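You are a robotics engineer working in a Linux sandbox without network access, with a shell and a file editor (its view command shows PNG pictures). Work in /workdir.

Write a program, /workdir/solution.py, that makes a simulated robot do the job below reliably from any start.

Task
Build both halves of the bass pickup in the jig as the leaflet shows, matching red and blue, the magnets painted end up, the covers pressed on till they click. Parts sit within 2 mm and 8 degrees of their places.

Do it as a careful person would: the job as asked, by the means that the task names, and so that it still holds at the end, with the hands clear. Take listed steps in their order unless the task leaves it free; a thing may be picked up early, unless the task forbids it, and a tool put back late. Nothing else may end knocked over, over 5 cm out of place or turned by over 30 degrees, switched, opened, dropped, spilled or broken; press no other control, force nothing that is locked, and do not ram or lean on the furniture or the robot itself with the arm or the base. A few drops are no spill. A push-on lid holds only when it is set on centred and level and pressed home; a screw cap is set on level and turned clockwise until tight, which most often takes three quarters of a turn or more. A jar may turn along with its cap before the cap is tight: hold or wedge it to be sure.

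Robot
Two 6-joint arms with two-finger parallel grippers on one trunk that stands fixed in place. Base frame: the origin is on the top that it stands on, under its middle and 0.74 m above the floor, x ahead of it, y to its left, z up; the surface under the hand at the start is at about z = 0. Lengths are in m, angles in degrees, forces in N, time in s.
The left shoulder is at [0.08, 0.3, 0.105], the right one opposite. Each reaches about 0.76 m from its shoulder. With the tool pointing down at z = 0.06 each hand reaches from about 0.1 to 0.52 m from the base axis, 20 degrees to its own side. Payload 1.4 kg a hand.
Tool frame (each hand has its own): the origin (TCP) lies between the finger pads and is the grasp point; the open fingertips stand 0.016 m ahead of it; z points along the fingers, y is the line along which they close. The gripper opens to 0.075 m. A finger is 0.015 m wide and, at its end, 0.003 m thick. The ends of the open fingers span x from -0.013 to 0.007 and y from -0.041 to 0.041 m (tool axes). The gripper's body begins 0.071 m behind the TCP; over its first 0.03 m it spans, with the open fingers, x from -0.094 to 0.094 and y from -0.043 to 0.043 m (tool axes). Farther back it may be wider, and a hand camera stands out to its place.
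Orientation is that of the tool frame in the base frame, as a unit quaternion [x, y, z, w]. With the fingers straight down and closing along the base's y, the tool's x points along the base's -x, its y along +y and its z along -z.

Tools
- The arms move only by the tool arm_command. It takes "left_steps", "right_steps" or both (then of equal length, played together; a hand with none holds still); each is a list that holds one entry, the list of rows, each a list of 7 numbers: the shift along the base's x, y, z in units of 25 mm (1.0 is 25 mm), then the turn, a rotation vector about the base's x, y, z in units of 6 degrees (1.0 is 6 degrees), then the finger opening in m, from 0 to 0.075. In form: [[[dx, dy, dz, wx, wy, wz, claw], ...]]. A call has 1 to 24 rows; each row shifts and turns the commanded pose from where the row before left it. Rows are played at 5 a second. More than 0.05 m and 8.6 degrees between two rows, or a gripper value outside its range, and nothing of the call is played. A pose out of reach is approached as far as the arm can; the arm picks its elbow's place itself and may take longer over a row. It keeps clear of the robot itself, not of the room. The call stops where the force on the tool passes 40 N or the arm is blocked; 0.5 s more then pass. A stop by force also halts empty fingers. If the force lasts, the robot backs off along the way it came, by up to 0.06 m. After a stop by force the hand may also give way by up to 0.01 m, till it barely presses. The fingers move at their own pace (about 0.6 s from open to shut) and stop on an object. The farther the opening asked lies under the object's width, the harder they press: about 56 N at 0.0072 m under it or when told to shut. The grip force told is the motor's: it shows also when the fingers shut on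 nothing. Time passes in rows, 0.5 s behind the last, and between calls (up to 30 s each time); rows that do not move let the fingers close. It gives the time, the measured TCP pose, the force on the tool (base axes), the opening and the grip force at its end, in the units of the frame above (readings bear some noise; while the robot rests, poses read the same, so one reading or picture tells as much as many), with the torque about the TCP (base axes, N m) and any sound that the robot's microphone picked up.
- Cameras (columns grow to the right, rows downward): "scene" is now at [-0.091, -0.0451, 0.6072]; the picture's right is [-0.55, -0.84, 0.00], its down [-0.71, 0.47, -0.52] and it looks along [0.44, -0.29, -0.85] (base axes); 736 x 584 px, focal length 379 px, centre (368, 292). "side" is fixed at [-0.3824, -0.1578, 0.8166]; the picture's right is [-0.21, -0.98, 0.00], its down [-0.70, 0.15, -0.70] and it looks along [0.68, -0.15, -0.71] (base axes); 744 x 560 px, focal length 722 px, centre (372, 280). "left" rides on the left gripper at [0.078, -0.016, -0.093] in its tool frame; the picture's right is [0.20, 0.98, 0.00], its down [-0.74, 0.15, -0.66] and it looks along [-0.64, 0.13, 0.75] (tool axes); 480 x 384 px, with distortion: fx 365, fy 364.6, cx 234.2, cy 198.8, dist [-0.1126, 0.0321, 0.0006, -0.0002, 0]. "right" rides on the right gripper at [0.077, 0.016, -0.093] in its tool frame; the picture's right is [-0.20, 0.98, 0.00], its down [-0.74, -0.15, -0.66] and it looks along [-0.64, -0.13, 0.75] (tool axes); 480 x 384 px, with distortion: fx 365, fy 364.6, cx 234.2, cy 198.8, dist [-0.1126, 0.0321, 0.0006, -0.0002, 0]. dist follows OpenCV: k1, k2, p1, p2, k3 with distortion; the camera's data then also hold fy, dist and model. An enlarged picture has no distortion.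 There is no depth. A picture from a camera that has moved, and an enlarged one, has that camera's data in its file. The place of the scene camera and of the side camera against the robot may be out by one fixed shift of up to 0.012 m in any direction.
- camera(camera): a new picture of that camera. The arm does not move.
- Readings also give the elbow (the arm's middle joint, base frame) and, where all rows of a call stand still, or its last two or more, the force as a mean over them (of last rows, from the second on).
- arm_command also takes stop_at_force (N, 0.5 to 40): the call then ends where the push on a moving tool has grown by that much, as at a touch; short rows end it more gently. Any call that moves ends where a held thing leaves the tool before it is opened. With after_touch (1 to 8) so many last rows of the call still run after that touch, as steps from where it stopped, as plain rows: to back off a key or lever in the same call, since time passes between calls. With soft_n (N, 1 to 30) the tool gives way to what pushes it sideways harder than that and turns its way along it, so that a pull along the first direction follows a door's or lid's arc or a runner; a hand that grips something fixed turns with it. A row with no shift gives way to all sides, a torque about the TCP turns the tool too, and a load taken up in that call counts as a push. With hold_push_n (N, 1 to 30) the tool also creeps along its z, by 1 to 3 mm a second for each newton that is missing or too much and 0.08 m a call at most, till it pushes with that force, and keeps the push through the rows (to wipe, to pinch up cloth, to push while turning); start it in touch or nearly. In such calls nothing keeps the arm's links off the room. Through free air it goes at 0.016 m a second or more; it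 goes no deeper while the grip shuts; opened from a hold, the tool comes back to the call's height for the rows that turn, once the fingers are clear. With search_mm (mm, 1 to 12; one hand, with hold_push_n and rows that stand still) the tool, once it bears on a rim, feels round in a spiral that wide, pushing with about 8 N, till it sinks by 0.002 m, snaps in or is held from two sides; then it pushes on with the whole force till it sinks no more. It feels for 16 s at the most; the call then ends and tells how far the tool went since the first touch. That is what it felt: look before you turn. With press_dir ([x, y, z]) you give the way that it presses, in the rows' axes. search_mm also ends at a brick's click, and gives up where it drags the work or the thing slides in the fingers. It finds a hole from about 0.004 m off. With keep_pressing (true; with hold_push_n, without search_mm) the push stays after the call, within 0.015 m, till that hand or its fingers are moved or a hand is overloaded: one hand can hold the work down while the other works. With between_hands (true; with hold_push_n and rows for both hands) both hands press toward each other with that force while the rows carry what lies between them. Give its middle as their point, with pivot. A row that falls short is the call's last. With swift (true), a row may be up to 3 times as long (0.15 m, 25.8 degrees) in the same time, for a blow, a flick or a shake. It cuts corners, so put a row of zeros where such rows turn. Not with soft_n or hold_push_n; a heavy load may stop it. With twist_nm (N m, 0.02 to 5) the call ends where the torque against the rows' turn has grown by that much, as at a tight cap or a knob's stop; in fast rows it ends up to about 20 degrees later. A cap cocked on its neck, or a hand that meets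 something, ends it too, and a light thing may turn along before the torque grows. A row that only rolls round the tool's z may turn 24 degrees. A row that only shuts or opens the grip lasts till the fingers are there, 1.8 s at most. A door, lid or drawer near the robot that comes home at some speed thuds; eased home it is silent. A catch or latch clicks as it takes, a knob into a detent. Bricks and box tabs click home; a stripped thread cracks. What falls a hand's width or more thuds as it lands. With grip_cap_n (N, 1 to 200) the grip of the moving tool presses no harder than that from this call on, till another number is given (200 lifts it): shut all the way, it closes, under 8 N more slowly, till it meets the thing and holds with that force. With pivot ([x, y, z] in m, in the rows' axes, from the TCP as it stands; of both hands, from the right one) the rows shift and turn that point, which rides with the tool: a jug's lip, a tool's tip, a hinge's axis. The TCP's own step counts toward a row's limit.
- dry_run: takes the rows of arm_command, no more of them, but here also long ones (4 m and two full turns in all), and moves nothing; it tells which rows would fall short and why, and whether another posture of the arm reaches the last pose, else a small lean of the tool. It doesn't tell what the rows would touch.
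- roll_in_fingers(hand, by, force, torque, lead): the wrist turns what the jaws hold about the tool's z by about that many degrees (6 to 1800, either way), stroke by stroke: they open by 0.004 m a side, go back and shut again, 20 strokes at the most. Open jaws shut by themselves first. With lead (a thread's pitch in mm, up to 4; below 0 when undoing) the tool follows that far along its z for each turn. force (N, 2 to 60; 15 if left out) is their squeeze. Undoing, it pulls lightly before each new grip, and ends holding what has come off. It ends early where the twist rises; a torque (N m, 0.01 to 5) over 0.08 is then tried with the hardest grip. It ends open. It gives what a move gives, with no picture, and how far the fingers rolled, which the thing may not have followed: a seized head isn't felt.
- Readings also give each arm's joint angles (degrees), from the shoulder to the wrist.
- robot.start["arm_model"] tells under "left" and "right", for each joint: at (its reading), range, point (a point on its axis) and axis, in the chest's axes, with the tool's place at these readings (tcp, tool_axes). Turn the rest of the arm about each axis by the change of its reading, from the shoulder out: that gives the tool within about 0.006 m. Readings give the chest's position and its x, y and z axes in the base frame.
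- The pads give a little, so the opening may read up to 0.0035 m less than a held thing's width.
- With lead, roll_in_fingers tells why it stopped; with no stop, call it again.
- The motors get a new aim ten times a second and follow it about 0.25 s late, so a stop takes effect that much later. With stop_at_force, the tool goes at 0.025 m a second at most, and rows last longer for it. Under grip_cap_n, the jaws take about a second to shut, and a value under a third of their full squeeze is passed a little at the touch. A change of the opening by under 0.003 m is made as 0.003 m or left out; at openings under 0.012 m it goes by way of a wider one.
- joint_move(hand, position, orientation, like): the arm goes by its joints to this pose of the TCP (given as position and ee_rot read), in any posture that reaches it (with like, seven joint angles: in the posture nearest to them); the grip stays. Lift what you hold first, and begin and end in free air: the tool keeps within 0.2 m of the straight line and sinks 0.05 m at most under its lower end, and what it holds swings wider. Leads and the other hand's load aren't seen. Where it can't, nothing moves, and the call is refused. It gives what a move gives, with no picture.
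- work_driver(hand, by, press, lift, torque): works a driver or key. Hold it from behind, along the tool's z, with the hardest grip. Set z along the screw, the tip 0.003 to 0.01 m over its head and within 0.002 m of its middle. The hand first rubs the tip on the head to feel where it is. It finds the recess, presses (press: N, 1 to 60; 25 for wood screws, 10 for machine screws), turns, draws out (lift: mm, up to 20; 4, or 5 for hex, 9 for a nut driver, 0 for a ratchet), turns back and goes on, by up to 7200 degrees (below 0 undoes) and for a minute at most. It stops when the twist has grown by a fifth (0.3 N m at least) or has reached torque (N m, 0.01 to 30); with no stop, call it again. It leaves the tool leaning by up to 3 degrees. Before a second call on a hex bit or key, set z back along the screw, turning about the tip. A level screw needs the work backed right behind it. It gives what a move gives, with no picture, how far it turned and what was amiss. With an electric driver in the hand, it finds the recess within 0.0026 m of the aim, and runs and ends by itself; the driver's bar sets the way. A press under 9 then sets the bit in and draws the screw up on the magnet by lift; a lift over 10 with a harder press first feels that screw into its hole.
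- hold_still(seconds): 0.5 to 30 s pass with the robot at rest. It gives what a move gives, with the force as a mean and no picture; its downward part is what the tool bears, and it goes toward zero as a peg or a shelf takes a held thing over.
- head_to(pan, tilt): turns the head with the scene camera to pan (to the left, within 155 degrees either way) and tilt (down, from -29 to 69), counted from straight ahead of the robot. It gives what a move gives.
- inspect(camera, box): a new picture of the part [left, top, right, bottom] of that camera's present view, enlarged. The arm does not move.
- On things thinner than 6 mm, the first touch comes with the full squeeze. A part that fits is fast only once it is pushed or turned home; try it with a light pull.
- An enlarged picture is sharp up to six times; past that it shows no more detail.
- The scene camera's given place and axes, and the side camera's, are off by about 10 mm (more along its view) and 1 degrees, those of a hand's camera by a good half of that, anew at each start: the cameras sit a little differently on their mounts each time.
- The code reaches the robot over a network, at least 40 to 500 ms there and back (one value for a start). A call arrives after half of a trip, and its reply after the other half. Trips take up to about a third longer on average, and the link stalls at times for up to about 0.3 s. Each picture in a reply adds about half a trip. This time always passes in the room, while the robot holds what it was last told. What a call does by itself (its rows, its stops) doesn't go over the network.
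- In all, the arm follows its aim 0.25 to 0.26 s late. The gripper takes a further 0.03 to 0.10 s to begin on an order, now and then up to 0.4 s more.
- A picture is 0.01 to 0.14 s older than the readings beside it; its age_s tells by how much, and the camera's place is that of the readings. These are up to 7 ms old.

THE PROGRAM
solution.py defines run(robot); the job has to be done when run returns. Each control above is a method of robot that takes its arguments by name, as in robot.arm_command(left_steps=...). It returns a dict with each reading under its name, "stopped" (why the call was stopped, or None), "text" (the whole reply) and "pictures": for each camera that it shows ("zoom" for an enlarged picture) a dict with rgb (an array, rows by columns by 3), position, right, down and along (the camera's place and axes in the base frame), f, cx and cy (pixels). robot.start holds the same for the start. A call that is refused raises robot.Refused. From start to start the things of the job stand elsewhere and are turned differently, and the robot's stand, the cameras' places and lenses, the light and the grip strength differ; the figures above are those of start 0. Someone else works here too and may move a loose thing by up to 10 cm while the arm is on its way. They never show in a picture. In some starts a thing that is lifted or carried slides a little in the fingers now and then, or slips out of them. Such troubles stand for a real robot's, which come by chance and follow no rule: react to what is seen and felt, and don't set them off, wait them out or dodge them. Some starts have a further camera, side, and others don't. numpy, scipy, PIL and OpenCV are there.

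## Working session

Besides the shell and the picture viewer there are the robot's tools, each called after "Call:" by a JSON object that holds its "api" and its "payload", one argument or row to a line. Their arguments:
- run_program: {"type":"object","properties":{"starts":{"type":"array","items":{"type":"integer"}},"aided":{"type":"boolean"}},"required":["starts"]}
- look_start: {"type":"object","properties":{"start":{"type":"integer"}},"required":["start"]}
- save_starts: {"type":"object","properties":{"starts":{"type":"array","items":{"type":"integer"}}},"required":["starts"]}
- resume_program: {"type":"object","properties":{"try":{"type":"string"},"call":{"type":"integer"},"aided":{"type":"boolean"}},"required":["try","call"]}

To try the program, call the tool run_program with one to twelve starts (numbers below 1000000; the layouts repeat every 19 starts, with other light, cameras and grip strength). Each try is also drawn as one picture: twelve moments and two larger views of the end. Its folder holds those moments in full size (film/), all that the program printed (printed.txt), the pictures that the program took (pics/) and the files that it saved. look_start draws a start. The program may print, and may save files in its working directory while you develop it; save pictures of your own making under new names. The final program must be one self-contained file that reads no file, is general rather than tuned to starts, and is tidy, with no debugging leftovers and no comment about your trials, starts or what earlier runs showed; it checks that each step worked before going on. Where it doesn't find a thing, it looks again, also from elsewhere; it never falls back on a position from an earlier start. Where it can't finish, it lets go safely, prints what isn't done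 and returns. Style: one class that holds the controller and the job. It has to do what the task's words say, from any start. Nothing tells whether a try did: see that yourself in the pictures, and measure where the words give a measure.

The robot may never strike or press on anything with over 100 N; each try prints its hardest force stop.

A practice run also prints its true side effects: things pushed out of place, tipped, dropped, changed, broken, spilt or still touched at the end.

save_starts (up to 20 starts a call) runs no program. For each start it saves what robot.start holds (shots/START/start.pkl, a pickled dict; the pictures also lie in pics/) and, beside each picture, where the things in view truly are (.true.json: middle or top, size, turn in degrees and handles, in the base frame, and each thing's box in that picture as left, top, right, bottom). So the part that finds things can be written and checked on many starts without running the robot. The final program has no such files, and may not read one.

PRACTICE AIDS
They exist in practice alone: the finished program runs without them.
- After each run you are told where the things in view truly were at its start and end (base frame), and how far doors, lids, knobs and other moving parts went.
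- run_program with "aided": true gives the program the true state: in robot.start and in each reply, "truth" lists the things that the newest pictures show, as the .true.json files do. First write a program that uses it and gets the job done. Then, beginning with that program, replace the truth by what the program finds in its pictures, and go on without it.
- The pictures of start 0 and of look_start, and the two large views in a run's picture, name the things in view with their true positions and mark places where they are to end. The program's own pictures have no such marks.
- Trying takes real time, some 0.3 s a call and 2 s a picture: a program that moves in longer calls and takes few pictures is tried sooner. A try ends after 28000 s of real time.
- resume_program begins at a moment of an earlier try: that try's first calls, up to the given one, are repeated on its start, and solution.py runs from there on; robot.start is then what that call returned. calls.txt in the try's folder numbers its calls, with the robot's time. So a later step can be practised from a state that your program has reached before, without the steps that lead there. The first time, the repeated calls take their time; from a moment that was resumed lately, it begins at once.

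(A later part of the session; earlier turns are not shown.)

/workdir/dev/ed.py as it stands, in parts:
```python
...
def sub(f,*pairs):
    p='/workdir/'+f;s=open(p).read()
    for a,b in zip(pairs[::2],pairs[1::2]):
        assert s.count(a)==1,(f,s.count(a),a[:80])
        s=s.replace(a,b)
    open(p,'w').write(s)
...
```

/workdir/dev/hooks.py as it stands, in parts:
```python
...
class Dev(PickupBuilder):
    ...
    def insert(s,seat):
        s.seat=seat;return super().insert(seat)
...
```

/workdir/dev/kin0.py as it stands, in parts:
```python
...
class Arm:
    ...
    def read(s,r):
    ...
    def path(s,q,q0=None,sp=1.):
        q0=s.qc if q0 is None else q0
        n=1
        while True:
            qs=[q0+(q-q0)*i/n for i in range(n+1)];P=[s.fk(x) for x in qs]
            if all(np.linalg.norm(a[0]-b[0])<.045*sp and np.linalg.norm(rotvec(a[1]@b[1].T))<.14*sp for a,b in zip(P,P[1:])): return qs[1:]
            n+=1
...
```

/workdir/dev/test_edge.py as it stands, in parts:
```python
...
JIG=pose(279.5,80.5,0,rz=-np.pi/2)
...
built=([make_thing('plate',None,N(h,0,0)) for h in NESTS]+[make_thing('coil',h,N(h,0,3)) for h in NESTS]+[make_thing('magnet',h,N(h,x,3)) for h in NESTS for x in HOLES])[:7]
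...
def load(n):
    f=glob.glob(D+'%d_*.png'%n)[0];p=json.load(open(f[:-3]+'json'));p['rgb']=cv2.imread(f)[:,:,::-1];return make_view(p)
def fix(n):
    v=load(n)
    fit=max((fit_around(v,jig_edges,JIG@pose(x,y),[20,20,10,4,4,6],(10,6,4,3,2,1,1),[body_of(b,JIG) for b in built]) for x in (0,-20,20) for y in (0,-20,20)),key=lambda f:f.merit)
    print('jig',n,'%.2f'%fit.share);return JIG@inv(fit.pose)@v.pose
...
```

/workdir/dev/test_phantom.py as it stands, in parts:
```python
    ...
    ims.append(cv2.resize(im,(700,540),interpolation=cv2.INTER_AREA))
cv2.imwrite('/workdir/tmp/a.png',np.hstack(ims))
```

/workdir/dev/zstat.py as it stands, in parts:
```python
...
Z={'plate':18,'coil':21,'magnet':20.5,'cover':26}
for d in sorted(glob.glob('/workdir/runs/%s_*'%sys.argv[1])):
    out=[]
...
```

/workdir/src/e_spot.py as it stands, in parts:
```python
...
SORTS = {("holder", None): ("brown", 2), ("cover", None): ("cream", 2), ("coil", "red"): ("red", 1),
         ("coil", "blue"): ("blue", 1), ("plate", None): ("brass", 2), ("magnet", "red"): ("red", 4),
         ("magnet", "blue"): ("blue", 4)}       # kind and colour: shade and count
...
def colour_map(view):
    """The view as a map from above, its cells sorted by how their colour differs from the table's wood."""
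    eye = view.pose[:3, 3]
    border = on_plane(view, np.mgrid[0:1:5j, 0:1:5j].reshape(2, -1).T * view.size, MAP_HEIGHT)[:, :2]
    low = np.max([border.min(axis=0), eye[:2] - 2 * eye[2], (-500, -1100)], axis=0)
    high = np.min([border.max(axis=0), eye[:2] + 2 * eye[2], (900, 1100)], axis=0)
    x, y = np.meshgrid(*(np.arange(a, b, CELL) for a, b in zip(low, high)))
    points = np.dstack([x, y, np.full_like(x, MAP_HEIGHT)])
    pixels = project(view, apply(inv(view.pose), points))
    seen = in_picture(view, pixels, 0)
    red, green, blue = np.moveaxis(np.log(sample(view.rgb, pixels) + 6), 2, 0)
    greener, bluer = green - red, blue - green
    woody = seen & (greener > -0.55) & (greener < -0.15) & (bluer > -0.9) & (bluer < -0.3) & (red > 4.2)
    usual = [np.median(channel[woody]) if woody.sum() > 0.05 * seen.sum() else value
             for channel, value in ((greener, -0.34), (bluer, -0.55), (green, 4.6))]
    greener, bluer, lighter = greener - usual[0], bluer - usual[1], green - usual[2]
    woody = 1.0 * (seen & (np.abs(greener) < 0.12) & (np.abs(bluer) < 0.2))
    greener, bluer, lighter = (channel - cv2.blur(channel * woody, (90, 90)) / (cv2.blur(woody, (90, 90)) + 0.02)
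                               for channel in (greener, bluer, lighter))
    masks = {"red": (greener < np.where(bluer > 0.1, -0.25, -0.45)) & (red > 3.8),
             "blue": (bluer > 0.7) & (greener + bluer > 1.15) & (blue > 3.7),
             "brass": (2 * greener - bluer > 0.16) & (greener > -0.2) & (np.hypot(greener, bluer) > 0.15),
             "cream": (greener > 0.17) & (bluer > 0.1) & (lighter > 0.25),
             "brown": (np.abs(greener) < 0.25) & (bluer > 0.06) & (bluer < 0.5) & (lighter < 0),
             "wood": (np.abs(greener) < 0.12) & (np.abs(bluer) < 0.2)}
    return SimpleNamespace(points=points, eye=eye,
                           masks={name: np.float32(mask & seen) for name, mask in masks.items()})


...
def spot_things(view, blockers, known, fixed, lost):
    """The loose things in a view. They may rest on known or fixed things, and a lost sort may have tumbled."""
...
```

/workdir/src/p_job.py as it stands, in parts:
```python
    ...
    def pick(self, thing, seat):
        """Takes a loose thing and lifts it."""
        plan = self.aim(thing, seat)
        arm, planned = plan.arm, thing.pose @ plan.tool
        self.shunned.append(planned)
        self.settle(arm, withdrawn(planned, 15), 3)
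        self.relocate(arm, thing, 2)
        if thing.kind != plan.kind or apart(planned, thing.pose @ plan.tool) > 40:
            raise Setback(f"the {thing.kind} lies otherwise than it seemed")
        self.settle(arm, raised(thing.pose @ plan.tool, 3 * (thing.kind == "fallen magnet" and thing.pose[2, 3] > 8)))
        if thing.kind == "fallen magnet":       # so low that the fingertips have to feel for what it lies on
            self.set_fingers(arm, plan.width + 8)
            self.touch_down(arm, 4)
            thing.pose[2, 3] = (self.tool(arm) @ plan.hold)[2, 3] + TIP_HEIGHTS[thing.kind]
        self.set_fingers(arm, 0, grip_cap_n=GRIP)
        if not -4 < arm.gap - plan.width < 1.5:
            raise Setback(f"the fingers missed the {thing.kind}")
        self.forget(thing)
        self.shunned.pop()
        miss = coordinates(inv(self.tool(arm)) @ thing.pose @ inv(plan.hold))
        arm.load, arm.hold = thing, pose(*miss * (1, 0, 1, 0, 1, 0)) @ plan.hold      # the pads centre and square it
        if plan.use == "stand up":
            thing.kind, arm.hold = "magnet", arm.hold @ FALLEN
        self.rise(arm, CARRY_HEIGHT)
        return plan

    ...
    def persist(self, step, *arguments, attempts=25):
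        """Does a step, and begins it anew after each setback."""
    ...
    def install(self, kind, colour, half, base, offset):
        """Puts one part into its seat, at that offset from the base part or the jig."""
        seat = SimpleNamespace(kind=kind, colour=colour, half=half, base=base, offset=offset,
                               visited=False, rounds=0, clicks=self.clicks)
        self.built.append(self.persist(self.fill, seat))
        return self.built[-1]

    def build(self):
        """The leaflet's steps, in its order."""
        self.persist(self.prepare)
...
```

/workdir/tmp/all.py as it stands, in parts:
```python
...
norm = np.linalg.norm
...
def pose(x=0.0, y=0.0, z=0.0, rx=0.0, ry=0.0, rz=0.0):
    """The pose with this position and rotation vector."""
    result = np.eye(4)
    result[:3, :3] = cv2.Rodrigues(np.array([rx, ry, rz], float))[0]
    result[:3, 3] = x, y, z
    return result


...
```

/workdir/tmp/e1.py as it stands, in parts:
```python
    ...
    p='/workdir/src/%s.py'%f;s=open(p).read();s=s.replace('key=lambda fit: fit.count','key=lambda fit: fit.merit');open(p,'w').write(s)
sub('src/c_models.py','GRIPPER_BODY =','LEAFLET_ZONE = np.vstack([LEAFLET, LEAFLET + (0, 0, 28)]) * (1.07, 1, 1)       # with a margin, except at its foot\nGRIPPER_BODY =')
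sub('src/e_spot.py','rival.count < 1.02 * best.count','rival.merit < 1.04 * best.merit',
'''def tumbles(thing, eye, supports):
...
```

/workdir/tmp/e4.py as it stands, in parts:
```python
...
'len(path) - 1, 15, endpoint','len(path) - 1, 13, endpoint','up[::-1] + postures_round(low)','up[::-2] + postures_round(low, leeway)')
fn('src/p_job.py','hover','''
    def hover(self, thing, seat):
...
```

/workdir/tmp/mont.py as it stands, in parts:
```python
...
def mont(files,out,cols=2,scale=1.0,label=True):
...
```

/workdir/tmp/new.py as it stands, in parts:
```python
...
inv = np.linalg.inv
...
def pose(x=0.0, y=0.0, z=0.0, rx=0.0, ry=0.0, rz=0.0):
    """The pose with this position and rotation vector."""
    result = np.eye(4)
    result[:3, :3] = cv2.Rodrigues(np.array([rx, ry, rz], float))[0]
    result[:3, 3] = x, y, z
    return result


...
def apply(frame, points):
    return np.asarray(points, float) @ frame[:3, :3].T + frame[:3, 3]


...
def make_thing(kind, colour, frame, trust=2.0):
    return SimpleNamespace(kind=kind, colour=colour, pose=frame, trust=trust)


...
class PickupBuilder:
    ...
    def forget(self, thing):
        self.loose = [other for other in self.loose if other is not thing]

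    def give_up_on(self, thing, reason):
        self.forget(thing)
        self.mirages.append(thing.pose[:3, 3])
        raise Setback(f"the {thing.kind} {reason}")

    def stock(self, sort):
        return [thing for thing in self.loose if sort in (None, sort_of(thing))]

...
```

```bash
cd /workdir && cat > tmp/e.py <<'EOF'
exec(open('dev/ed.py').read())
sub('src/e_spot.py', "-0.25, -0.45)) & (red > 3.8),", "-0.25, -0.45)) & (red > 3.8) & (lighter - greener > -0.75),")
sub('src/c_models.py', "pose=frame, trust=trust)", "pose=frame, trust=trust, tries=0)")
sub('src/p_job.py',
'''        """Takes a loose thing and lifts it."""
''','''        """Takes a loose thing and lifts it."""
        thing.tries += 1
        if thing.tries > 4:
            self.give_up_on(thing, "could not be grasped")
''',
'''        self.shunned.pop()
''','''        self.shunned.pop()
        thing.tries = 0
''',
'''        self.built.append(self.persist(self.fill, seat))
''','''        self.built.append(self.persist(self.fill, seat))
        if list(map(sort_of, self.built)).count((kind, colour)) == SORTS[kind, colour][1]:
            for lookalike in self.stock((kind, colour)):
                self.forget(lookalike)
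''')
EOF
python3 tmp/e.py && python3 dev/lint.py && cat src/[a-z]_*.py > tmp/new.py && python3 dev/test_edge.py tmp/new.py | grep -v reloc && cat > tmp/t.py <<'EOF'
import sys
src=open('/workdir/dev/test_edge.py').read().split("if __name__")[0];exec(src)
for base,L in ((445,(445,446,447)),(450,(452,))):
    P=fix(base)
    for n in L:
        v=load(n);v.pose=P
        print(n,[(t.kind,apply(inv(JIG),t.pose[:3,3]),round(t.trust,2)) for t in spot_things(v,[],[],fixed,('magnet','red')) if t.colour=='red'])
EOF
python3 tmp/t.py tmp/new.py; timeout 400 python3 dev/test_spot.py '037_*' '035_*' 2>&1 | cut -c1-120
```

```text
unused local leaflet_edges eye
unused local measure goal
1898 lines; longest 120 ; over 125: 0
jig 450 0.83
450 [('magnet', 'red', array([-99.9, -10.7,  18. ]), np.float64(1.95))]
451 [('magnet', 'red', array([-99.5, -10.8,  18. ]), np.float64(1.91))]
jig 490 0.53
490 [('magnet', 'red', array([-98.6, -11. ,  18. ]), np.float64(1.9))]
491 [('magnet', 'red', array([-99.4, -11.3,  18. ]), np.float64(1.91))]
jig 557 0.81
557 [('magnet', 'red', array([-100. ,  -10.5,   18. ]), np.float64(1.93))]
558 [('magnet', 'red', array([-99.7, -10.8,  18. ]), np.float64(1.89))]
jig 445 0.86
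445 [('fallen magnet', array([203.4, 358. ,   0.2]), np.float64(1.25)), ('fallen magnet', array([202.5, 357.3,   0.7]), np.float64(1.18))]
446 []
447 []
jig 450 0.83
452 []
1912 8s BAD ODD MISSED
1913 10s BAD  hol1.55(114,19,0,0°) ODD MISSED
1914 10s BAD  hol1.77(113,-88,0,0°) ODD MISSED
1915 11s BAD ODD MISSED
1916 10s BAD ODD MISSED
1917 8s BAD rmag1.84(553,393,0,0°) bmag1.88(129,145,6,0°) ODD MISSED ('red coil', [0.379, 0.39]) ('blue magnet', [0.164,
1918 8s BAD ODD bmag1.35(443,-219,18,0°) MISSED
1919 9s BAD  hol1.51(112,-63,0,0°) ODD MISSED
1920 8s BAD  hol1.65(165,-24,0,0°) ODD MISSED
1921 10s BAD ODD MISSED
1928 9s BAD ODD MISSED
1929 9s BAD bmag1.77(582,-445,0,0°) ODD MISSED
1900 10s BAD  hol1.53(107,-63,0,0°) rmag1.26(642,-674,0,0°) ODD MISSED
1901 8s BAD  hol1.67(468,-370,0,0°)  hol1.63(153,-21,0,0°)  cov1.74(173,-185,0,0°)  cov1.68(527,-247,0,0°) rcoi1.68(227,
1902 9s BAD ODD MISSED
1903 8s BAD  hol1.52(180,-56,0,0°) ODD MISSED
1904 9s BAD ODD MISSED
1905 8s BAD bmag1.66(61,59,0,0°) ODD MISSED
1907 8s BAD  hol1.61(162,-36,0,0°) ODD MISSED
1909 8s BAD ODD MISSED
1910 9s BAD bmag1.69(595,-450,0,0°) ODD MISSED
1911 9s BAD ODD MISSED
```

```bash
cd /workdir && cat > tmp/e.py <<'EOF'
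exec(open('dev/ed.py').read())
sub('src/e_spot.py', " & (red > 3.8) & (lighter - greener > -0.75),", " & (red > 3.8),",
'''    return SimpleNamespace(points=points, eye=eye,
''','''    winding = (lighter - greener < -0.7) & (cv2.blur(1.0 * masks["blue"], (9, 9)) > 0.1)     # the blue coil's copper
    masks["red"] &= ~winding
    return SimpleNamespace(points=points, eye=eye,
''')
EOF
python3 tmp/e.py && python3 dev/lint.py && cat src/[a-z]_*.py > tmp/new.py && python3 dev/test_edge.py tmp/new.py | grep -v 'reloc\|jig' && python3 tmp/t.py tmp/new.py; timeout 400 python3 dev/test_spot.py '037_*' '035_*' 2>&1 | cut -c1-120 | grep -v 'BAD ODD MISSED$'
```

```text
unused local leaflet_edges eye
unused local measure goal
1900 lines; longest 120 ; over 125: 0
450 [('magnet', 'red', array([-99.9, -10.7,  18. ]), np.float64(1.95))]
451 [('magnet', 'red', array([-99.5, -10.8,  18. ]), np.float64(1.91))]
490 [('magnet', 'red', array([-98.6, -11. ,  18. ]), np.float64(1.9)), ('fallen magnet', 'red', array([13. , 11.6, 29.5]), np.float64(1.15))]
491 [('magnet', 'red', array([-99.4, -11.3,  18. ]), np.float64(1.91))]
557 [('magnet', 'red', array([-100. ,  -10.5,   18. ]), np.float64(1.93))]
558 [('magnet', 'red', array([-99.7, -10.8,  18. ]), np.float64(1.89))]
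jig 445 0.86
445 [('fallen magnet', array([203.4, 358. ,   0.2]), np.float64(1.25)), ('fallen magnet', array([202.5, 357.3,   0.7]), np.float64(1.18))]
446 []
447 []
jig 450 0.83
452 []
1913 10s BAD  hol1.55(114,19,0,0°) ODD MISSED
1914 9s BAD  hol1.77(113,-88,0,0°) ODD MISSED
1917 8s BAD rmag1.84(553,393,0,0°) bmag1.88(129,145,6,0°) ODD MISSED ('blue magnet', [0.164, 0.19])
1918 8s BAD ODD bmag1.35(443,-219,18,0°) MISSED
1919 9s BAD  hol1.51(112,-63,0,0°) ODD MISSED
1920 8s BAD  hol1.65(165,-24,0,0°) ODD MISSED
1929 9s BAD bmag1.77(582,-445,0,0°) ODD MISSED
1900 10s BAD  hol1.53(107,-63,0,0°) ODD MISSED
1901 8s BAD  hol1.67(468,-370,0,0°)  hol1.63(153,-21,0,0°)  cov1.74(173,-185,0,0°)  cov1.68(527,-247,0,0°) rcoi1.75(227,
1903 8s BAD  hol1.52(180,-56,0,0°) ODD MISSED
1905 8s BAD bmag1.66(61,59,0,0°) ODD MISSED
1907 8s BAD  hol1.61(162,-36,0,0°) ODD MISSED
1910 9s BAD bmag1.69(595,-450,0,0°) ODD MISSED
```

```bash
cd /workdir && cat src/[a-z]_*.py > solution.py && python3 -c "import solution" && cp solution.py tmp/solution_040.py && rm -rf src_040 && cp -r src src_040 && wc -l solution.py
```

```text
1900 solution.py
```

Call:
{"api": "run_program", "payload": {
  "starts": [1922,1923,1924,1926,1930,1931,1932,1933,1934,1935,1936,1937]
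}}

```text
start 1922: the program ran to its end; ended at 1154 s after 711 calls; force stops 0; side effects: none; picture: runs/040_start1922/film.png
truly, at the start (base frame, m): base plate middle [0.396, -0.047, 0.004], turned 120.0 degrees; red coil middle [0.151, -0.162, 0.007], turned -30.0 degrees; red magnet middle [0.283, 0.073, 0.009], turned -166.0 degrees; red magnet middle [0.154, -0.04, 0.015], turned -42.0 degrees; red magnet middle [0.231, -0.031, 0.009], turned -52.0 degrees; red magnet middle [0.321, -0.025, 0.009], turned -50.0 degrees; base plate middle [0.616, -0.362, 0.004], turned 106.0 degrees; blue coil middle [0.51, -0.195, 0.007], turned 25.0 degrees; blue magnet middle [0.447, -0.129, 0.009], turned 136.0 degrees; blue magnet middle [0.463, -0.243, 0.009], turned -10.0 degrees; blue magnet middle [0.415, -0.419, 0.009], turned 86.0 degrees; blue magnet middle [0.485, -0.287, 0.009], turned 149.0 degrees; pickup cover middle [0.249, -0.219, 0.006], turned 82.0 degrees; pickup cover middle [0.296, -0.295, 0.006], turned -22.0 degrees; magnet holder middle [0.479, -0.349, 0.006], turned -45.0 degrees; pickup leaflet middle [0.629, -0.033, 0.133], turned -53.0 degrees
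truly, at the end (base frame, m): base plate middle [0.323, -0.131, 0.022], turned 135.0 degrees; red coil middle [0.323, -0.132, 0.028], turned -45.0 degrees; red magnet middle [0.336, -0.144, 0.03], turned 151.0 degrees; red magnet middle [0.327, -0.136, 0.03], turned -88.0 degrees; red magnet middle [0.319, -0.128, 0.03], turned -90.0 degrees; red magnet middle [0.311, -0.12, 0.03], turned -92.0 degrees; base plate middle [0.391, -0.199, 0.022], turned -45.0 degrees; blue coil middle [0.391, -0.199, 0.028], turned -45.0 degrees; blue magnet middle [0.402, -0.212, 0.03], turned -120.0 degrees; blue magnet middle [0.378, -0.187, 0.03], turned 122.0 degrees; blue magnet middle [0.394, -0.204, 0.03], turned 32.0 degrees; blue magnet middle [0.386, -0.195, 0.03], turned 108.0 degrees; pickup cover middle [0.323, -0.131, 0.032], turned -44.0 degrees; pickup cover middle [0.391, -0.199, 0.032], turned -45.0 degrees; magnet holder middle [0.479, -0.349, 0.006], turned -45.0 degrees; magnet holder middle [0.166, -0.052, 0.006], turned -42.0 degrees
Setback: the right arm stopped: stopped in row 9 (right hand): the held thing left the tool; the commanded pose is now the measured one
Setback: the right arm stopped: stopped in row 14 (right hand): the held thing left the tool; the commanded pose is now the measured one

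start 1923: the program ran to its end; ended at 993 s after 594 calls; force stops 0; side effects: none; picture: runs/040_start1923/film.png
truly, at the start (base frame, m): base plate middle [0.626, 0.249, 0.004], turned 6.0 degrees; red coil middle [0.521, 0.173, 0.007], turned 56.0 degrees; red magnet middle [0.342, 0.339, 0.009], turned 136.0 degrees; red magnet middle [0.396, 0.236, 0.015], turned -133.0 degrees; red magnet middle [0.373, 0.212, 0.015], turned -133.0 degrees; red magnet middle [0.179, 0.285, 0.009], turned 104.0 degrees; base plate middle [0.399, 0.062, 0.004], turned -18.0 degrees; blue coil middle [0.142, 0.144, 0.007], turned -3.0 degrees; blue magnet middle [0.11, 0.086, 0.009], turned -157.0 degrees; blue magnet middle [0.232, -0.089, 0.015], turned -163.0 degrees; blue magnet middle [0.199, -0.099, 0.015], turned -163.0 degrees; blue magnet middle [-0.056, 0.057, 0.009], turned -155.0 degrees; pickup cover middle [0.331, -0.034, 0.006], turned 176.0 degrees; pickup cover middle [0.236, 0.249, 0.006], turned -7.0 degrees; magnet holder middle [0.385, 0.224, 0.006], turned -133.0 degrees; magnet holder middle [0.216, -0.094, 0.006], turned -163.0 degrees
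truly, at the end (base frame, m): base plate middle [0.225, 0.033, 0.022], turned -135.0 degrees; red coil middle [0.293, 0.101, 0.028], turned -135.0 degrees; red magnet middle [0.281, 0.089, 0.03], turned 0.0 degrees; red magnet middle [0.297, 0.105, 0.03], turned -90.0 degrees; red magnet middle [0.305, 0.114, 0.03], turned -88.0 degrees; red magnet middle [0.289, 0.098, 0.03], turned 151.0 degrees; base plate middle [0.293, 0.101, 0.022], turned 45.0 degrees; blue coil middle [0.225, 0.033, 0.028], turned -135.0 degrees; blue magnet middle [0.237, 0.046, 0.03], turned -121.0 degrees; blue magnet middle [0.229, 0.038, 0.03], turned -120.0 degrees; blue magnet middle [0.221, 0.029, 0.03], turned -121.0 degrees; blue magnet middle [0.213, 0.022, 0.03], turned 59.0 degrees; pickup cover middle [0.293, 0.101, 0.032], turned 45.0 degrees; pickup cover middle [0.225, 0.033, 0.032], turned -134.0 degrees; magnet holder middle [0.384, 0.224, 0.006], turned -133.0 degrees; magnet holder middle [0.215, -0.093, 0.006], turned -163.0 degrees
Setback: the left arm could not follow

start 1924: the program ran to its end; ended at 1619 s after 1189 calls; force stops 0; side effects: none; picture: runs/040_start1924/film.png
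truly, at the start (base frame, m): base plate middle [0.307, -0.011, 0.004], turned 131.0 degrees; red coil middle [0.273, 0.243, 0.007], turned 87.0 degrees; red magnet middle [0.431, 0.386, 0.009], turned -127.0 degrees; red magnet middle [0.509, 0.249, 0.009], turned -152.0 degrees; red magnet middle [0.463, 0.221, 0.009], turned -73.0 degrees; red magnet middle [0.255, 0.059, 0.009], turned 151.0 degrees; base plate middle [0.214, 0.176, 0.004], turned 2.0 degrees; blue coil middle [0.102, 0.114, 0.007], turned 78.0 degrees; blue magnet middle [0.26, 0.019, 0.009], turned -21.0 degrees; blue magnet middle [0.162, -0.05, 0.015], turned -119.0 degrees; blue magnet middle [0.146, -0.08, 0.015], turned -119.0 degrees; blue magnet middle [0.049, 0.069, 0.009], turned 54.0 degrees; pickup cover middle [0.433, 0.116, 0.006], turned -177.0 degrees; pickup cover middle [0.24, -0.129, 0.006], turned -58.0 degrees; magnet holder middle [0.45, 0.32, 0.006], turned -135.0 degrees; magnet holder middle [0.154, -0.065, 0.006], turned -119.0 degrees
truly, at the end (base frame, m): base plate middle [0.296, 0.103, 0.022], turned -135.0 degrees; red coil middle [0.364, 0.171, 0.028], turned -134.0 degrees; red magnet middle [0.352, 0.159, 0.03], turned -89.0 degrees; red magnet middle [0.36, 0.167, 0.03], turned -107.0 degrees; red magnet middle [0.376, 0.184, 0.03], turned 150.0 degrees; red magnet middle [0.368, 0.176, 0.03], turned 0.0 degrees; base plate middle [0.364, 0.171, 0.022], turned 45.0 degrees; blue coil middle [0.296, 0.104, 0.028], turned -135.0 degrees; blue magnet middle [0.308, 0.116, 0.03], turned 30.0 degrees; blue magnet middle [0.3, 0.108, 0.03], turned -63.0 degrees; blue magnet middle [0.292, 0.1, 0.03], turned 120.0 degrees; blue magnet middle [0.284, 0.092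, 0.03], turned -90.0 degrees; pickup cover middle [0.364, 0.171, 0.032], turned -135.0 degrees; pickup cover middle [0.296, 0.103, 0.032], turned 44.0 degrees; magnet holder middle [0.45, 0.32, 0.006], turned -135.0 degrees; magnet holder middle [0.154, -0.065, 0.006], turned -119.0 degrees
Setback: the plate is not in its place
Setback: the cover would not go in
Setback: the left arm stopped: stopped in row 6 (left hand): the held thing left the tool; the commanded pose is now the measured one
Setback: the cover is not where it was
Setback: the cover would not go in
Setback: the cover did not click
Setback: the cover is not where it was
Setback: the cover would not go in
Setback: the cover did not click
Setback: the cover is not where it was

start 1926: the program ran to its end; ended at 750 s after 541 calls; force stops 0; side effects: none; picture: runs/040_start1926/film.png
truly, at the start (base frame, m): base plate middle [0.235, 0.176, 0.004], turned -132.0 degrees; red coil middle [0.379, -0.005, 0.007], turned 15.0 degrees; red magnet middle [0.094, 0.094, 0.009], turned -2.0 degrees; red magnet middle [0.146, -0.028, 0.015], turned -32.0 degrees; red magnet middle [0.175, -0.046, 0.015], turned -32.0 degrees; red magnet middle [0.417, -0.061, 0.009], turned -169.0 degrees; base plate middle [0.478, -0.095, 0.004], turned -19.0 degrees; blue coil middle [0.248, -0.26, 0.007], turned -140.0 degrees; blue magnet middle [0.384, -0.273, 0.009], turned 31.0 degrees; blue magnet middle [0.434, -0.354, 0.015], turned -57.0 degrees; blue magnet middle [0.627, -0.335, 0.009], turned 15.0 degrees; blue magnet middle [0.61, -0.402, 0.009], turned -133.0 degrees; pickup cover middle [0.22, -0.189, 0.006], turned -122.0 degrees; pickup cover middle [0.562, -0.19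, 0.006], turned 169.0 degrees; magnet holder middle [0.443, -0.368, 0.006], turned -57.0 degrees; pickup leaflet middle [0.559, 0.079, 0.133], turned -49.0 degrees
truly, at the end (base frame, m): base plate middle [0.392, -0.199, 0.022], turned 135.0 degrees; red coil middle [0.323, -0.132, 0.028], turned -45.0 degrees; red magnet middle [0.335, -0.144, 0.03], turned -45.0 degrees; red magnet middle [0.327, -0.135, 0.03], turned -79.0 degrees; red magnet middle [0.318, -0.128, 0.03], turned -90.0 degrees; red magnet middle [0.31, -0.12, 0.03], turned -30.0 degrees; base plate middle [0.323, -0.131, 0.022], turned -45.0 degrees; blue coil middle [0.391, -0.199, 0.028], turned 135.0 degrees; blue magnet middle [0.379, -0.187, 0.03], turned -167.0 degrees; blue magnet middle [0.387, -0.195, 0.03], turned 78.0 degrees; blue magnet middle [0.395, -0.203, 0.03], turned -30.0 degrees; blue magnet middle [0.403, -0.211, 0.03], turned -179.0 degrees; pickup cover middle [0.323, -0.131, 0.032], turned 135.0 degrees; pickup cover middle [0.392, -0.199, 0.032], turned 135.0 degrees; magnet holder middle [0.443, -0.368, 0.006], turned -57.0 degrees

start 1930: the program ran to its end; ended at 993 s after 725 calls; force stops 0; side effects: none; picture: runs/040_start1930/film.png
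truly, at the start (base frame, m): base plate middle [0.189, 0.101, 0.004], turned -71.0 degrees; red coil middle [0.161, -0.294, 0.007], turned -119.0 degrees; red magnet middle [0.234, 0.026, 0.009], turned -69.0 degrees; red magnet middle [0.206, 0.018, 0.009], turned -145.0 degrees; red magnet middle [0.228, -0.038, 0.009], turned 117.0 degrees; red magnet middle [0.425, -0.012, 0.009], turned -143.0 degrees; base plate middle [0.456, -0.138, 0.004], turned -46.0 degrees; blue coil middle [0.469, -0.045, 0.007], turned -54.0 degrees; blue magnet middle [0.497, -0.088, 0.009], turned 128.0 degrees; blue magnet middle [0.475, -0.277, 0.009], turned 27.0 degrees; blue magnet middle [0.533, -0.332, 0.009], turned -79.0 degrees; blue magnet middle [0.61, -0.343, 0.009], turned 103.0 degrees; pickup cover middle [0.288, -0.01, 0.006], turned -42.0 degrees; pickup cover middle [0.385, -0.059, 0.006], turned 93.0 degrees; magnet holder middle [0.479, -0.349, 0.006], turned -45.0 degrees; magnet holder middle [0.175, -0.045, 0.006], turned -45.0 degrees
truly, at the end (base frame, m): base plate middle [0.391, -0.199, 0.022], turned 135.0 degrees; red coil middle [0.323, -0.131, 0.028], turned 135.0 degrees; red magnet middle [0.327, -0.135, 0.03], turned 59.0 degrees; red magnet middle [0.336, -0.143, 0.03], turned -176.0 degrees; red magnet middle [0.311, -0.119, 0.03], turned 65.0 degrees; red magnet middle [0.319, -0.127, 0.03], turned 0.0 degrees; base plate middle [0.324, -0.131, 0.022], turned 135.0 degrees; blue coil middle [0.391, -0.2, 0.028], turned 135.0 degrees; blue magnet middle [0.387, -0.196, 0.03], turned 86.0 degrees; blue magnet middle [0.379, -0.187, 0.03], turned -25.0 degrees; blue magnet middle [0.395, -0.204, 0.03], turned 60.0 degrees; blue magnet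 middle [0.404, -0.212, 0.03], turned 62.0 degrees; pickup cover middle [0.391, -0.199, 0.032], turned 135.0 degrees; pickup cover middle [0.324, -0.131, 0.032], turned -45.0 degrees; magnet holder middle [0.479, -0.349, 0.006], turned -45.0 degrees
Setback: the right arm stopped: stopped in row 4 (right hand): the held thing left the tool; the commanded pose is now the measured one

start 1931: the program ran to its end; ended at 989 s after 625 calls; force stops 0; side effects: none; picture: runs/040_start1931/film.png
truly, at the start (base frame, m): base plate middle [0.532, 0.334, 0.004], turned 148.0 degrees; red coil middle [0.55, 0.195, 0.007], turned -25.0 degrees; red magnet middle [0.491, 0.45, 0.009], turned 128.0 degrees; red magnet middle [0.417, 0.275, 0.009], turned 45.0 degrees; red magnet middle [0.477, 0.185, 0.009], turned 147.0 degrees; base plate middle [0.063, 0.125, 0.004], turned -98.0 degrees; blue coil middle [0.039, -0.132, 0.007], turned 106.0 degrees; blue magnet middle [0.342, 0.058, 0.009], turned 131.0 degrees; blue magnet middle [0.201, 0.012, 0.015], turned -170.0 degrees; blue magnet middle [0.085, -0.022, 0.009], turned 150.0 degrees; blue magnet middle [0.096, 0.041, 0.009], turned -81.0 degrees; pickup cover middle [0.394, 0.014, 0.006], turned 134.0 degrees; pickup cover middle [0.295, -0.038, 0.006], turned 128.0 degrees; magnet holder middle [0.326, 0.378, 0.006], turned -133.0 degrees; magnet holder middle [0.185, 0.009, 0.006], turned -170.0 degrees; pickup leaflet middle [0.564, -0.047, 0.133], turned -136.0 degrees
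truly, at the end (base frame, m): base plate middle [0.364, 0.172, 0.022], turned -135.0 degrees; red coil middle [0.363, 0.172, 0.028], turned 45.0 degrees; red magnet middle [0.351, 0.16, 0.03], turned -5.0 degrees; red magnet middle [0.375, 0.184, 0.03], turned -89.0 degrees; red magnet middle [0.367, 0.176, 0.03], turned -1.0 degrees; base plate middle [0.296, 0.104, 0.022], turned 45.0 degrees; blue coil middle [0.296, 0.104, 0.028], turned -135.0 degrees; blue magnet middle [0.308, 0.117, 0.03], turned 176.0 degrees; blue magnet middle [0.299, 0.109, 0.03], turned -120.0 degrees; blue magnet middle [0.283, 0.092, 0.03], turned 11.0 degrees; blue magnet middle [0.292, 0.1, 0.03], turned -34.0 degrees; pickup cover middle [0.364, 0.172, 0.032], turned -135.0 degrees; pickup cover middle [0.296, 0.104, 0.032], turned -135.0 degrees; magnet holder middle [0.326, 0.378, 0.006], turned -133.0 degrees
Setback: the left arm could not follow
Setback: the plate is not in its place

start 1932: the program ran to its end; ended at 853 s after 558 calls; force stops 0; side effects: none; picture: runs/040_start1932/film.png
truly, at the start (base frame, m): base plate middle [0.257, 0.151, 0.004], turned 158.0 degrees; red coil middle [0.012, -0.119, 0.007], turned 172.0 degrees; red magnet middle [-0.019, 0.095, 0.009], turned 39.0 degrees; red magnet middle [0.18, 0.238, 0.009], turned -37.0 degrees; red magnet middle [0.134, -0.093, 0.009], turned 60.0 degrees; red magnet middle [0.101, -0.107, 0.009], turned -130.0 degrees; base plate middle [0.606, -0.301, 0.004], turned 59.0 degrees; blue coil middle [0.422, -0.052, 0.007], turned -57.0 degrees; blue magnet middle [0.232, -0.217, 0.009], turned 4.0 degrees; blue magnet middle [0.352, -0.284, 0.015], turned -31.0 degrees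; blue magnet middle [0.485, -0.228, 0.009], turned -129.0 degrees; blue magnet middle [0.483, -0.347, 0.009], turned -36.0 degrees; pickup cover middle [0.345, -0.018, 0.006], turned -115.0 degrees; pickup cover middle [0.44, -0.154, 0.006], turned 150.0 degrees; magnet holder middle [0.367, -0.292, 0.006], turned -31.0 degrees; pickup leaflet middle [0.568, 0.018, 0.133], turned -46.0 degrees
truly, at the end (base frame, m): base plate middle [0.253, -0.061, 0.022], turned -45.0 degrees; red coil middle [0.252, -0.061, 0.028], turned -45.0 degrees; red magnet middle [0.264, -0.073, 0.03], turned 3.0 degrees; red magnet middle [0.256, -0.065, 0.03], turned 98.0 degrees; red magnet middle [0.24, -0.049, 0.03], turned 13.0 degrees; red magnet middle [0.248, -0.057, 0.03], turned -176.0 degrees; base plate middle [0.321, -0.129, 0.022], turned -45.0 degrees; blue coil middle [0.32, -0.129, 0.028], turned -45.0 degrees; blue magnet middle [0.307, -0.116, 0.03], turned -37.0 degrees; blue magnet middle [0.316, -0.125, 0.03], turned -78.0 degrees; blue magnet middle [0.324, -0.133, 0.03], turned 0.0 degrees; blue magnet middle [0.332, -0.141, 0.03], turned -82.0 degrees; pickup cover middle [0.253, -0.061, 0.032], turned 135.0 degrees; pickup cover middle [0.321, -0.129, 0.032], turned 135.0 degrees; magnet holder middle [0.367, -0.292, 0.006], turned -31.0 degrees
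Setback: the magnet is not where it was

start 1933: the program ran to its end; ended at 970 s after 592 calls; force stops 0; side effects: none; picture: runs/040_start1933/film.png
truly, at the start (base frame, m): base plate middle [0.071, 0.087, 0.004], turned 125.0 degrees; red coil middle [0.068, -0.157, 0.007], turned 140.0 degrees; red magnet middle [0.132, -0.05, 0.009], turned -40.0 degrees; red magnet middle [0.211, -0.05, 0.009], turned -115.0 degrees; red magnet middle [0.109, -0.098, 0.015], turned -51.0 degrees; red magnet middle [0.161, -0.011, 0.009], turned 11.0 degrees; base plate middle [0.182, -0.223, 0.004], turned 121.0 degrees; blue coil middle [0.4, -0.318, 0.007], turned 48.0 degrees; blue magnet middle [0.339, -0.085, 0.009], turned -123.0 degrees; blue magnet middle [0.295, -0.398, 0.015], turned -66.0 degrees; blue magnet middle [0.309, -0.429, 0.015], turned -66.0 degrees; blue magnet middle [0.451, -0.289, 0.009], turned 76.0 degrees; pickup cover middle [0.264, 0.05, 0.006], turned -151.0 degrees; pickup cover middle [0.394, -0.128, 0.006], turned -120.0 degrees; magnet holder middle [0.302, -0.413, 0.006], turned -66.0 degrees; pickup leaflet middle [0.531, 0.012, 0.133], turned -48.0 degrees
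truly, at the end (base frame, m): base plate middle [0.321, -0.199, 0.022], turned -45.0 degrees; red coil middle [0.252, -0.131, 0.028], turned -45.0 degrees; red magnet middle [0.248, -0.127, 0.03], turned -91.0 degrees; red magnet middle [0.24, -0.119, 0.03], turned -155.0 degrees; red magnet middle [0.256, -0.136, 0.03], turned -101.0 degrees; red magnet middle [0.264, -0.144, 0.03], turned -30.0 degrees; base plate middle [0.253, -0.131, 0.022], turned -45.0 degrees; blue coil middle [0.32, -0.199, 0.028], turned -45.0 degrees; blue magnet middle [0.308, -0.187, 0.03], turned -177.0 degrees; blue magnet middle [0.324, -0.203, 0.03], turned 58.0 degrees; blue magnet middle [0.332, -0.211, 0.03], turned -118.0 degrees; blue magnet middle [0.316, -0.195, 0.03], turned -151.0 degrees; pickup cover middle [0.321, -0.199, 0.032], turned 135.0 degrees; pickup cover middle [0.253, -0.131, 0.032], turned 135.0 degrees; magnet holder middle [0.301, -0.413, 0.006], turned -66.0 degrees; magnet holder middle [0.099, -0.085, 0.006], turned -51.0 degrees

start 1934: the program ran to its end; ended at 751 s after 548 calls; force stops 0; side effects: none; picture: runs/040_start1934/film.png
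truly, at the start (base frame, m): base plate middle [0.43, -0.002, 0.004], turned 179.0 degrees; red coil middle [0.116, 0.055, 0.007], turned -173.0 degrees; red magnet middle [0.339, 0.431, 0.009], turned 79.0 degrees; red magnet middle [0.315, 0.345, 0.009], turned 68.0 degrees; red magnet middle [0.171, 0.275, 0.009], turned 54.0 degrees; red magnet middle [0.422, 0.094, 0.009], turned -175.0 degrees; base plate middle [0.366, -0.229, 0.004], turned -54.0 degrees; blue coil middle [0.116, -0.13, 0.007], turned 60.0 degrees; blue magnet middle [0.358, 0.029, 0.009], turned 124.0 degrees; blue magnet middle [0.164, -0.09, 0.009], turned -49.0 degrees; blue magnet middle [0.249, -0.177, 0.015], turned -95.0 degrees; blue magnet middle [0.175, -0.126, 0.009], turned 157.0 degrees; pickup cover middle [0.33, 0.231, 0.006], turned -65.0 degrees; pickup cover middle [0.424, -0.081, 0.006], turned 135.0 degrees; magnet holder middle [0.242, 0.295, 0.006], turned -90.0 degrees; magnet holder middle [0.25, -0.16, 0.006], turned -95.0 degrees
truly, at the end (base frame, m): base plate middle [0.286, 0.128, 0.022], turned 90.0 degrees; red coil middle [0.285, 0.129, 0.028], turned 90.0 degrees; red magnet middle [0.285, 0.112, 0.03], turned -9.0 degrees; red magnet middle [0.285, 0.123, 0.03], turned -18.0 degrees; red magnet middle [0.285, 0.135, 0.03], turned -43.0 degrees; red magnet middle [0.285, 0.146, 0.03], turned -83.0 degrees; base plate middle [0.286, 0.032, 0.022], turned -90.0 degrees; blue coil middle [0.286, 0.032, 0.028], turned 91.0 degrees; blue magnet middle [0.286, 0.05, 0.03], turned 36.0 degrees; blue magnet middle [0.286, 0.038, 0.03], turned -139.0 degrees; blue magnet middle [0.287, 0.015, 0.03], turned -4.0 degrees; blue magnet middle [0.286, 0.027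, 0.03], turned 71.0 degrees; pickup cover middle [0.286, 0.128, 0.032], turned -90.0 degrees; pickup cover middle [0.286, 0.032, 0.032], turned 91.0 degrees; magnet holder middle [0.242, 0.295, 0.006], turned -90.0 degrees; magnet holder middle [0.25, -0.16, 0.006], turned -95.0 degrees
Setback: the plate is not in its place

start 1935: the program ran to its end; ended at 870 s after 629 calls; force stops 0; side effects: none; picture: runs/040_start1935/film.png
truly, at the start (base frame, m): base plate middle [0.316, 0.138, 0.004], turned -165.0 degrees; red coil middle [0.25, -0.301, 0.007], turned -31.0 degrees; red magnet middle [0.173, 0.021, 0.009], turned -121.0 degrees; red magnet middle [0.258, -0.05, 0.009], turned 27.0 degrees; red magnet middle [0.364, -0.08, 0.009], turned 93.0 degrees; base plate middle [0.735, -0.313, 0.004], turned -12.0 degrees; blue coil middle [0.517, -0.258, 0.007], turned 54.0 degrees; blue magnet middle [0.301, -0.215, 0.009], turned -149.0 degrees; blue magnet middle [0.568, -0.213, 0.009], turned -178.0 degrees; blue magnet middle [0.489, -0.406, 0.015], turned -37.0 degrees; blue magnet middle [0.662, -0.219, 0.009], turned 58.0 degrees; pickup cover middle [0.426, -0.034, 0.006], turned 5.0 degrees; pickup cover middle [0.338, -0.367, 0.006], turned -97.0 degrees; magnet holder middle [0.476, -0.396, 0.006], turned -37.0 degrees; magnet holder middle [0.165, -0.055, 0.006], turned -49.0 degrees; pickup leaflet middle [0.601, 0.018, 0.133], turned -46.0 degrees
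truly, at the end (base frame, m): base plate middle [0.324, -0.131, 0.022], turned 135.0 degrees; red coil middle [0.323, -0.131, 0.028], turned -45.0 degrees; red magnet middle [0.336, -0.143, 0.03], turned -165.0 degrees; red magnet middle [0.32, -0.127, 0.03], turned 150.0 degrees; red magnet middle [0.311, -0.119, 0.03], turned 48.0 degrees; base plate middle [0.392, -0.199, 0.022], turned -45.0 degrees; blue coil middle [0.392, -0.199, 0.028], turned -45.0 degrees; blue magnet middle [0.38, -0.187, 0.03], turned 166.0 degrees; blue magnet middle [0.388, -0.195, 0.03], turned 137.0 degrees; blue magnet middle [0.397, -0.203, 0.03], turned 89.0 degrees; blue magnet middle [0.405, -0.212, 0.03], turned 177.0 degrees; pickup cover middle [0.324, -0.131, 0.032], turned -44.0 degrees; pickup cover middle [0.392, -0.199, 0.032], turned 135.0 degrees; magnet holder middle [0.476, -0.396, 0.006], turned -37.0 degrees; magnet holder middle [0.165, -0.054, 0.006], turned -49.0 degrees
Setback: the plate is not in its place
Setback: the magnet is not where it was

start 1936: the program ran to its end; ended at 1412 s after 979 calls; force stops 1, the hardest at 40 N; side effects: none; picture: runs/040_start1936/film.png
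truly, at the start (base frame, m): base plate middle [0.543, 0.326, 0.004], turned 32.0 degrees; red coil middle [0.379, 0.39, 0.007], turned -39.0 degrees; red magnet middle [0.564, 0.417, 0.009], turned -55.0 degrees; red magnet middle [0.568, 0.271, 0.009], turned -75.0 degrees; red magnet middle [0.505, 0.124, 0.009], turned 54.0 degrees; red magnet middle [0.419, 0.13, 0.009], turned 101.0 degrees; base plate middle [0.164, -0.089, 0.004], turned -94.0 degrees; blue coil middle [0.082, 0.08, 0.007], turned 166.0 degrees; blue magnet middle [0.221, 0.055, 0.009], turned -37.0 degrees; blue magnet middle [0.164, 0.19, 0.015], turned -129.0 degrees; blue magnet middle [0.142, 0.164, 0.015], turned -129.0 degrees; blue magnet middle [0.04, -0.102, 0.009], turned 64.0 degrees; pickup cover middle [0.497, 0.182, 0.006], turned -147.0 degrees; pickup cover middle [0.37, 0.012, 0.006], turned -110.0 degrees; magnet holder middle [0.45, 0.32, 0.006], turned -135.0 degrees; pickup leaflet middle [0.509, -0.094, 0.133], turned -129.0 degrees
truly, at the end (base frame, m): base plate middle [0.363, 0.172, 0.022], turned 45.0 degrees; red coil middle [0.363, 0.172, 0.028], turned 45.0 degrees; red magnet middle [0.35, 0.16, 0.03], turned -15.0 degrees; red magnet middle [0.358, 0.168, 0.03], turned -30.0 degrees; red magnet middle [0.367, 0.176, 0.03], turned -90.0 degrees; red magnet middle [0.375, 0.184, 0.03], turned 150.0 degrees; base plate middle [0.296, 0.104, 0.022], turned 45.0 degrees; blue coil middle [0.296, 0.104, 0.028], turned -135.0 degrees; blue magnet middle [0.308, 0.117, 0.03], turned 0.0 degrees; blue magnet middle [0.3, 0.108, 0.03], turned -92.0 degrees; blue magnet middle [0.292, 0.1, 0.03], turned 89.0 degrees; blue magnet middle [0.283, 0.093, 0.03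], turned 113.0 degrees; pickup cover middle [0.363, 0.172, 0.032], turned -135.0 degrees; pickup cover middle [0.296, 0.104, 0.032], turned 45.0 degrees; magnet holder middle [0.152, 0.178, 0.006], turned -129.0 degrees; magnet holder middle [0.45, 0.32, 0.006], turned -135.0 degrees
Setback: the left arm stopped: stopped in row 8 (left hand): the held thing left the tool; the commanded pose is now the measured one
Setback: the left arm stopped: stopped in row 12 (left hand): the held thing left the tool; the commanded pose is now the measured one
Setback: the magnet would not go in
Setback: the left arm stopped: stopped in row 5 (left hand): the held thing left the tool; the commanded pose is now the measured one
Setback: the left arm stopped: stopped in row 1 (left hand): the force on the tool passed its limit at 40 N (the readings are from after the stop); the commanded pose is now the measured one
Setback: the left arm could not follow
Setback: the left arm fell short of its goal
Setback: the left arm fell short of its goal

start 1937: the program ran to its end; ended at 1035 s after 662 calls; force stops 0; side effects: none; picture: runs/040_start1937/film.png
truly, at the start (base frame, m): base plate middle [0.194, -0.205, 0.004], turned 112.0 degrees; red coil middle [0.346, -0.264, 0.007], turned 152.0 degrees; red magnet middle [0.103, 0.007, 0.009], turned -139.0 degrees; red magnet middle [0.194, 0.013, 0.015], turned -33.0 degrees; red magnet middle [0.222, -0.006, 0.015], turned -33.0 degrees; red magnet middle [0.272, -0.072, 0.009], turned -106.0 degrees; base plate middle [0.523, -0.166, 0.004], turned 31.0 degrees; blue coil middle [0.616, -0.261, 0.007], turned -57.0 degrees; blue magnet middle [0.446, -0.226, 0.009], turned -162.0 degrees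; blue magnet middle [0.446, -0.404, 0.015], turned -23.0 degrees; blue magnet middle [0.72, -0.285, 0.009], turned -98.0 degrees; blue magnet middle [0.601, -0.306, 0.009], turned -24.0 degrees; pickup cover middle [0.455, -0.104, 0.006], turned 113.0 degrees; pickup cover middle [0.357, -0.013, 0.006], turned -16.0 degrees; magnet holder middle [0.462, -0.411, 0.006], turned -23.0 degrees; magnet holder middle [0.208, 0.004, 0.006], turned -33.0 degrees
truly, at the end (base frame, m): base plate middle [0.392, -0.199, 0.022], turned 135.0 degrees; red coil middle [0.324, -0.131, 0.028], turned 135.0 degrees; red magnet middle [0.336, -0.143, 0.03], turned 178.0 degrees; red magnet middle [0.328, -0.135, 0.03], turned -89.0 degrees; red magnet middle [0.319, -0.127, 0.03], turned -87.0 degrees; red magnet middle [0.311, -0.119, 0.03], turned -151.0 degrees; base plate middle [0.324, -0.131, 0.022], turned -45.0 degrees; blue coil middle [0.392, -0.199, 0.028], turned 135.0 degrees; blue magnet middle [0.38, -0.188, 0.03], turned -30.0 degrees; blue magnet middle [0.389, -0.195, 0.03], turned -60.0 degrees; blue magnet middle [0.405, -0.212, 0.03], turned 8.0 degrees; blue magnet middle [0.397, -0.203, 0.03], turned -68.0 degrees; pickup cover middle [0.392, -0.199, 0.032], turned 134.0 degrees; pickup cover middle [0.324, -0.131, 0.032], turned -45.0 degrees; magnet holder middle [0.462, -0.411, 0.006], turned -23.0 degrees
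Setback: the plate is not where it was
Setback: the right arm stopped: stopped in row 11 (right hand): the held thing left the tool; the commanded pose is now the measured one
```

```bash
cd /workdir && cat > dev/ends.py <<'EOF'
import glob,sys,cv2,json,numpy as np
sys.path.insert(0,'/workdir/tmp');from mont import mont
R=((323,-131),(391,-199));L=((364,172),(296,104))
NEST={0:R,1:R,2:((253,-202),(321,-270)),3:R,4:((293,101),(225,33)),5:L,7:R,9:((363,242),(295,174)),10:R,11:R,12:L,13:((253,-61),(321,-129)),14:((253,-131),(321,-199)),15:((286,128),(286,32)),16:R,17:L,18:R}
num=lambda f:int(f.split('/')[-1].split('_')[0]);ims=[]
for d in sorted(glob.glob('/workdir/runs/%s_*'%sys.argv[1])):
    s=int(d.split('start')[1]);F=sorted(glob.glob(d+'/pics/*_zoom.png'),key=num)[::-1]
    for n in NEST[s%19]:
        for f in F:
            p=json.load(open(f[:-3]+'json'));v=np.array([*n,36])-np.array(p['position'])*1000;c=np.array([p['right'],p['down'],p['along']])@v
            if not 80<c[2]<200: continue
            im=cv2.imread(f);h,w=im.shape[:2];u=c[:2]/c[2]*p['f']+(p['cx'],p['cy'])
            if np.linalg.norm(u-(w/2,h/2))/p['f']*c[2]<36: break
        im=cv2.resize(im[h//10:-h//10,w//6:-w//6],(210,200),interpolation=cv2.INTER_AREA);cv2.putText(im,'%d #%d'%(s,num(f)),(3,14),0,.45,(0,255,255),1);ims.append(im)
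mont(ims,'/workdir/tmp/a.png',6)
EOF
python3 dev/ends.py 040
```

```text
(no output)
```

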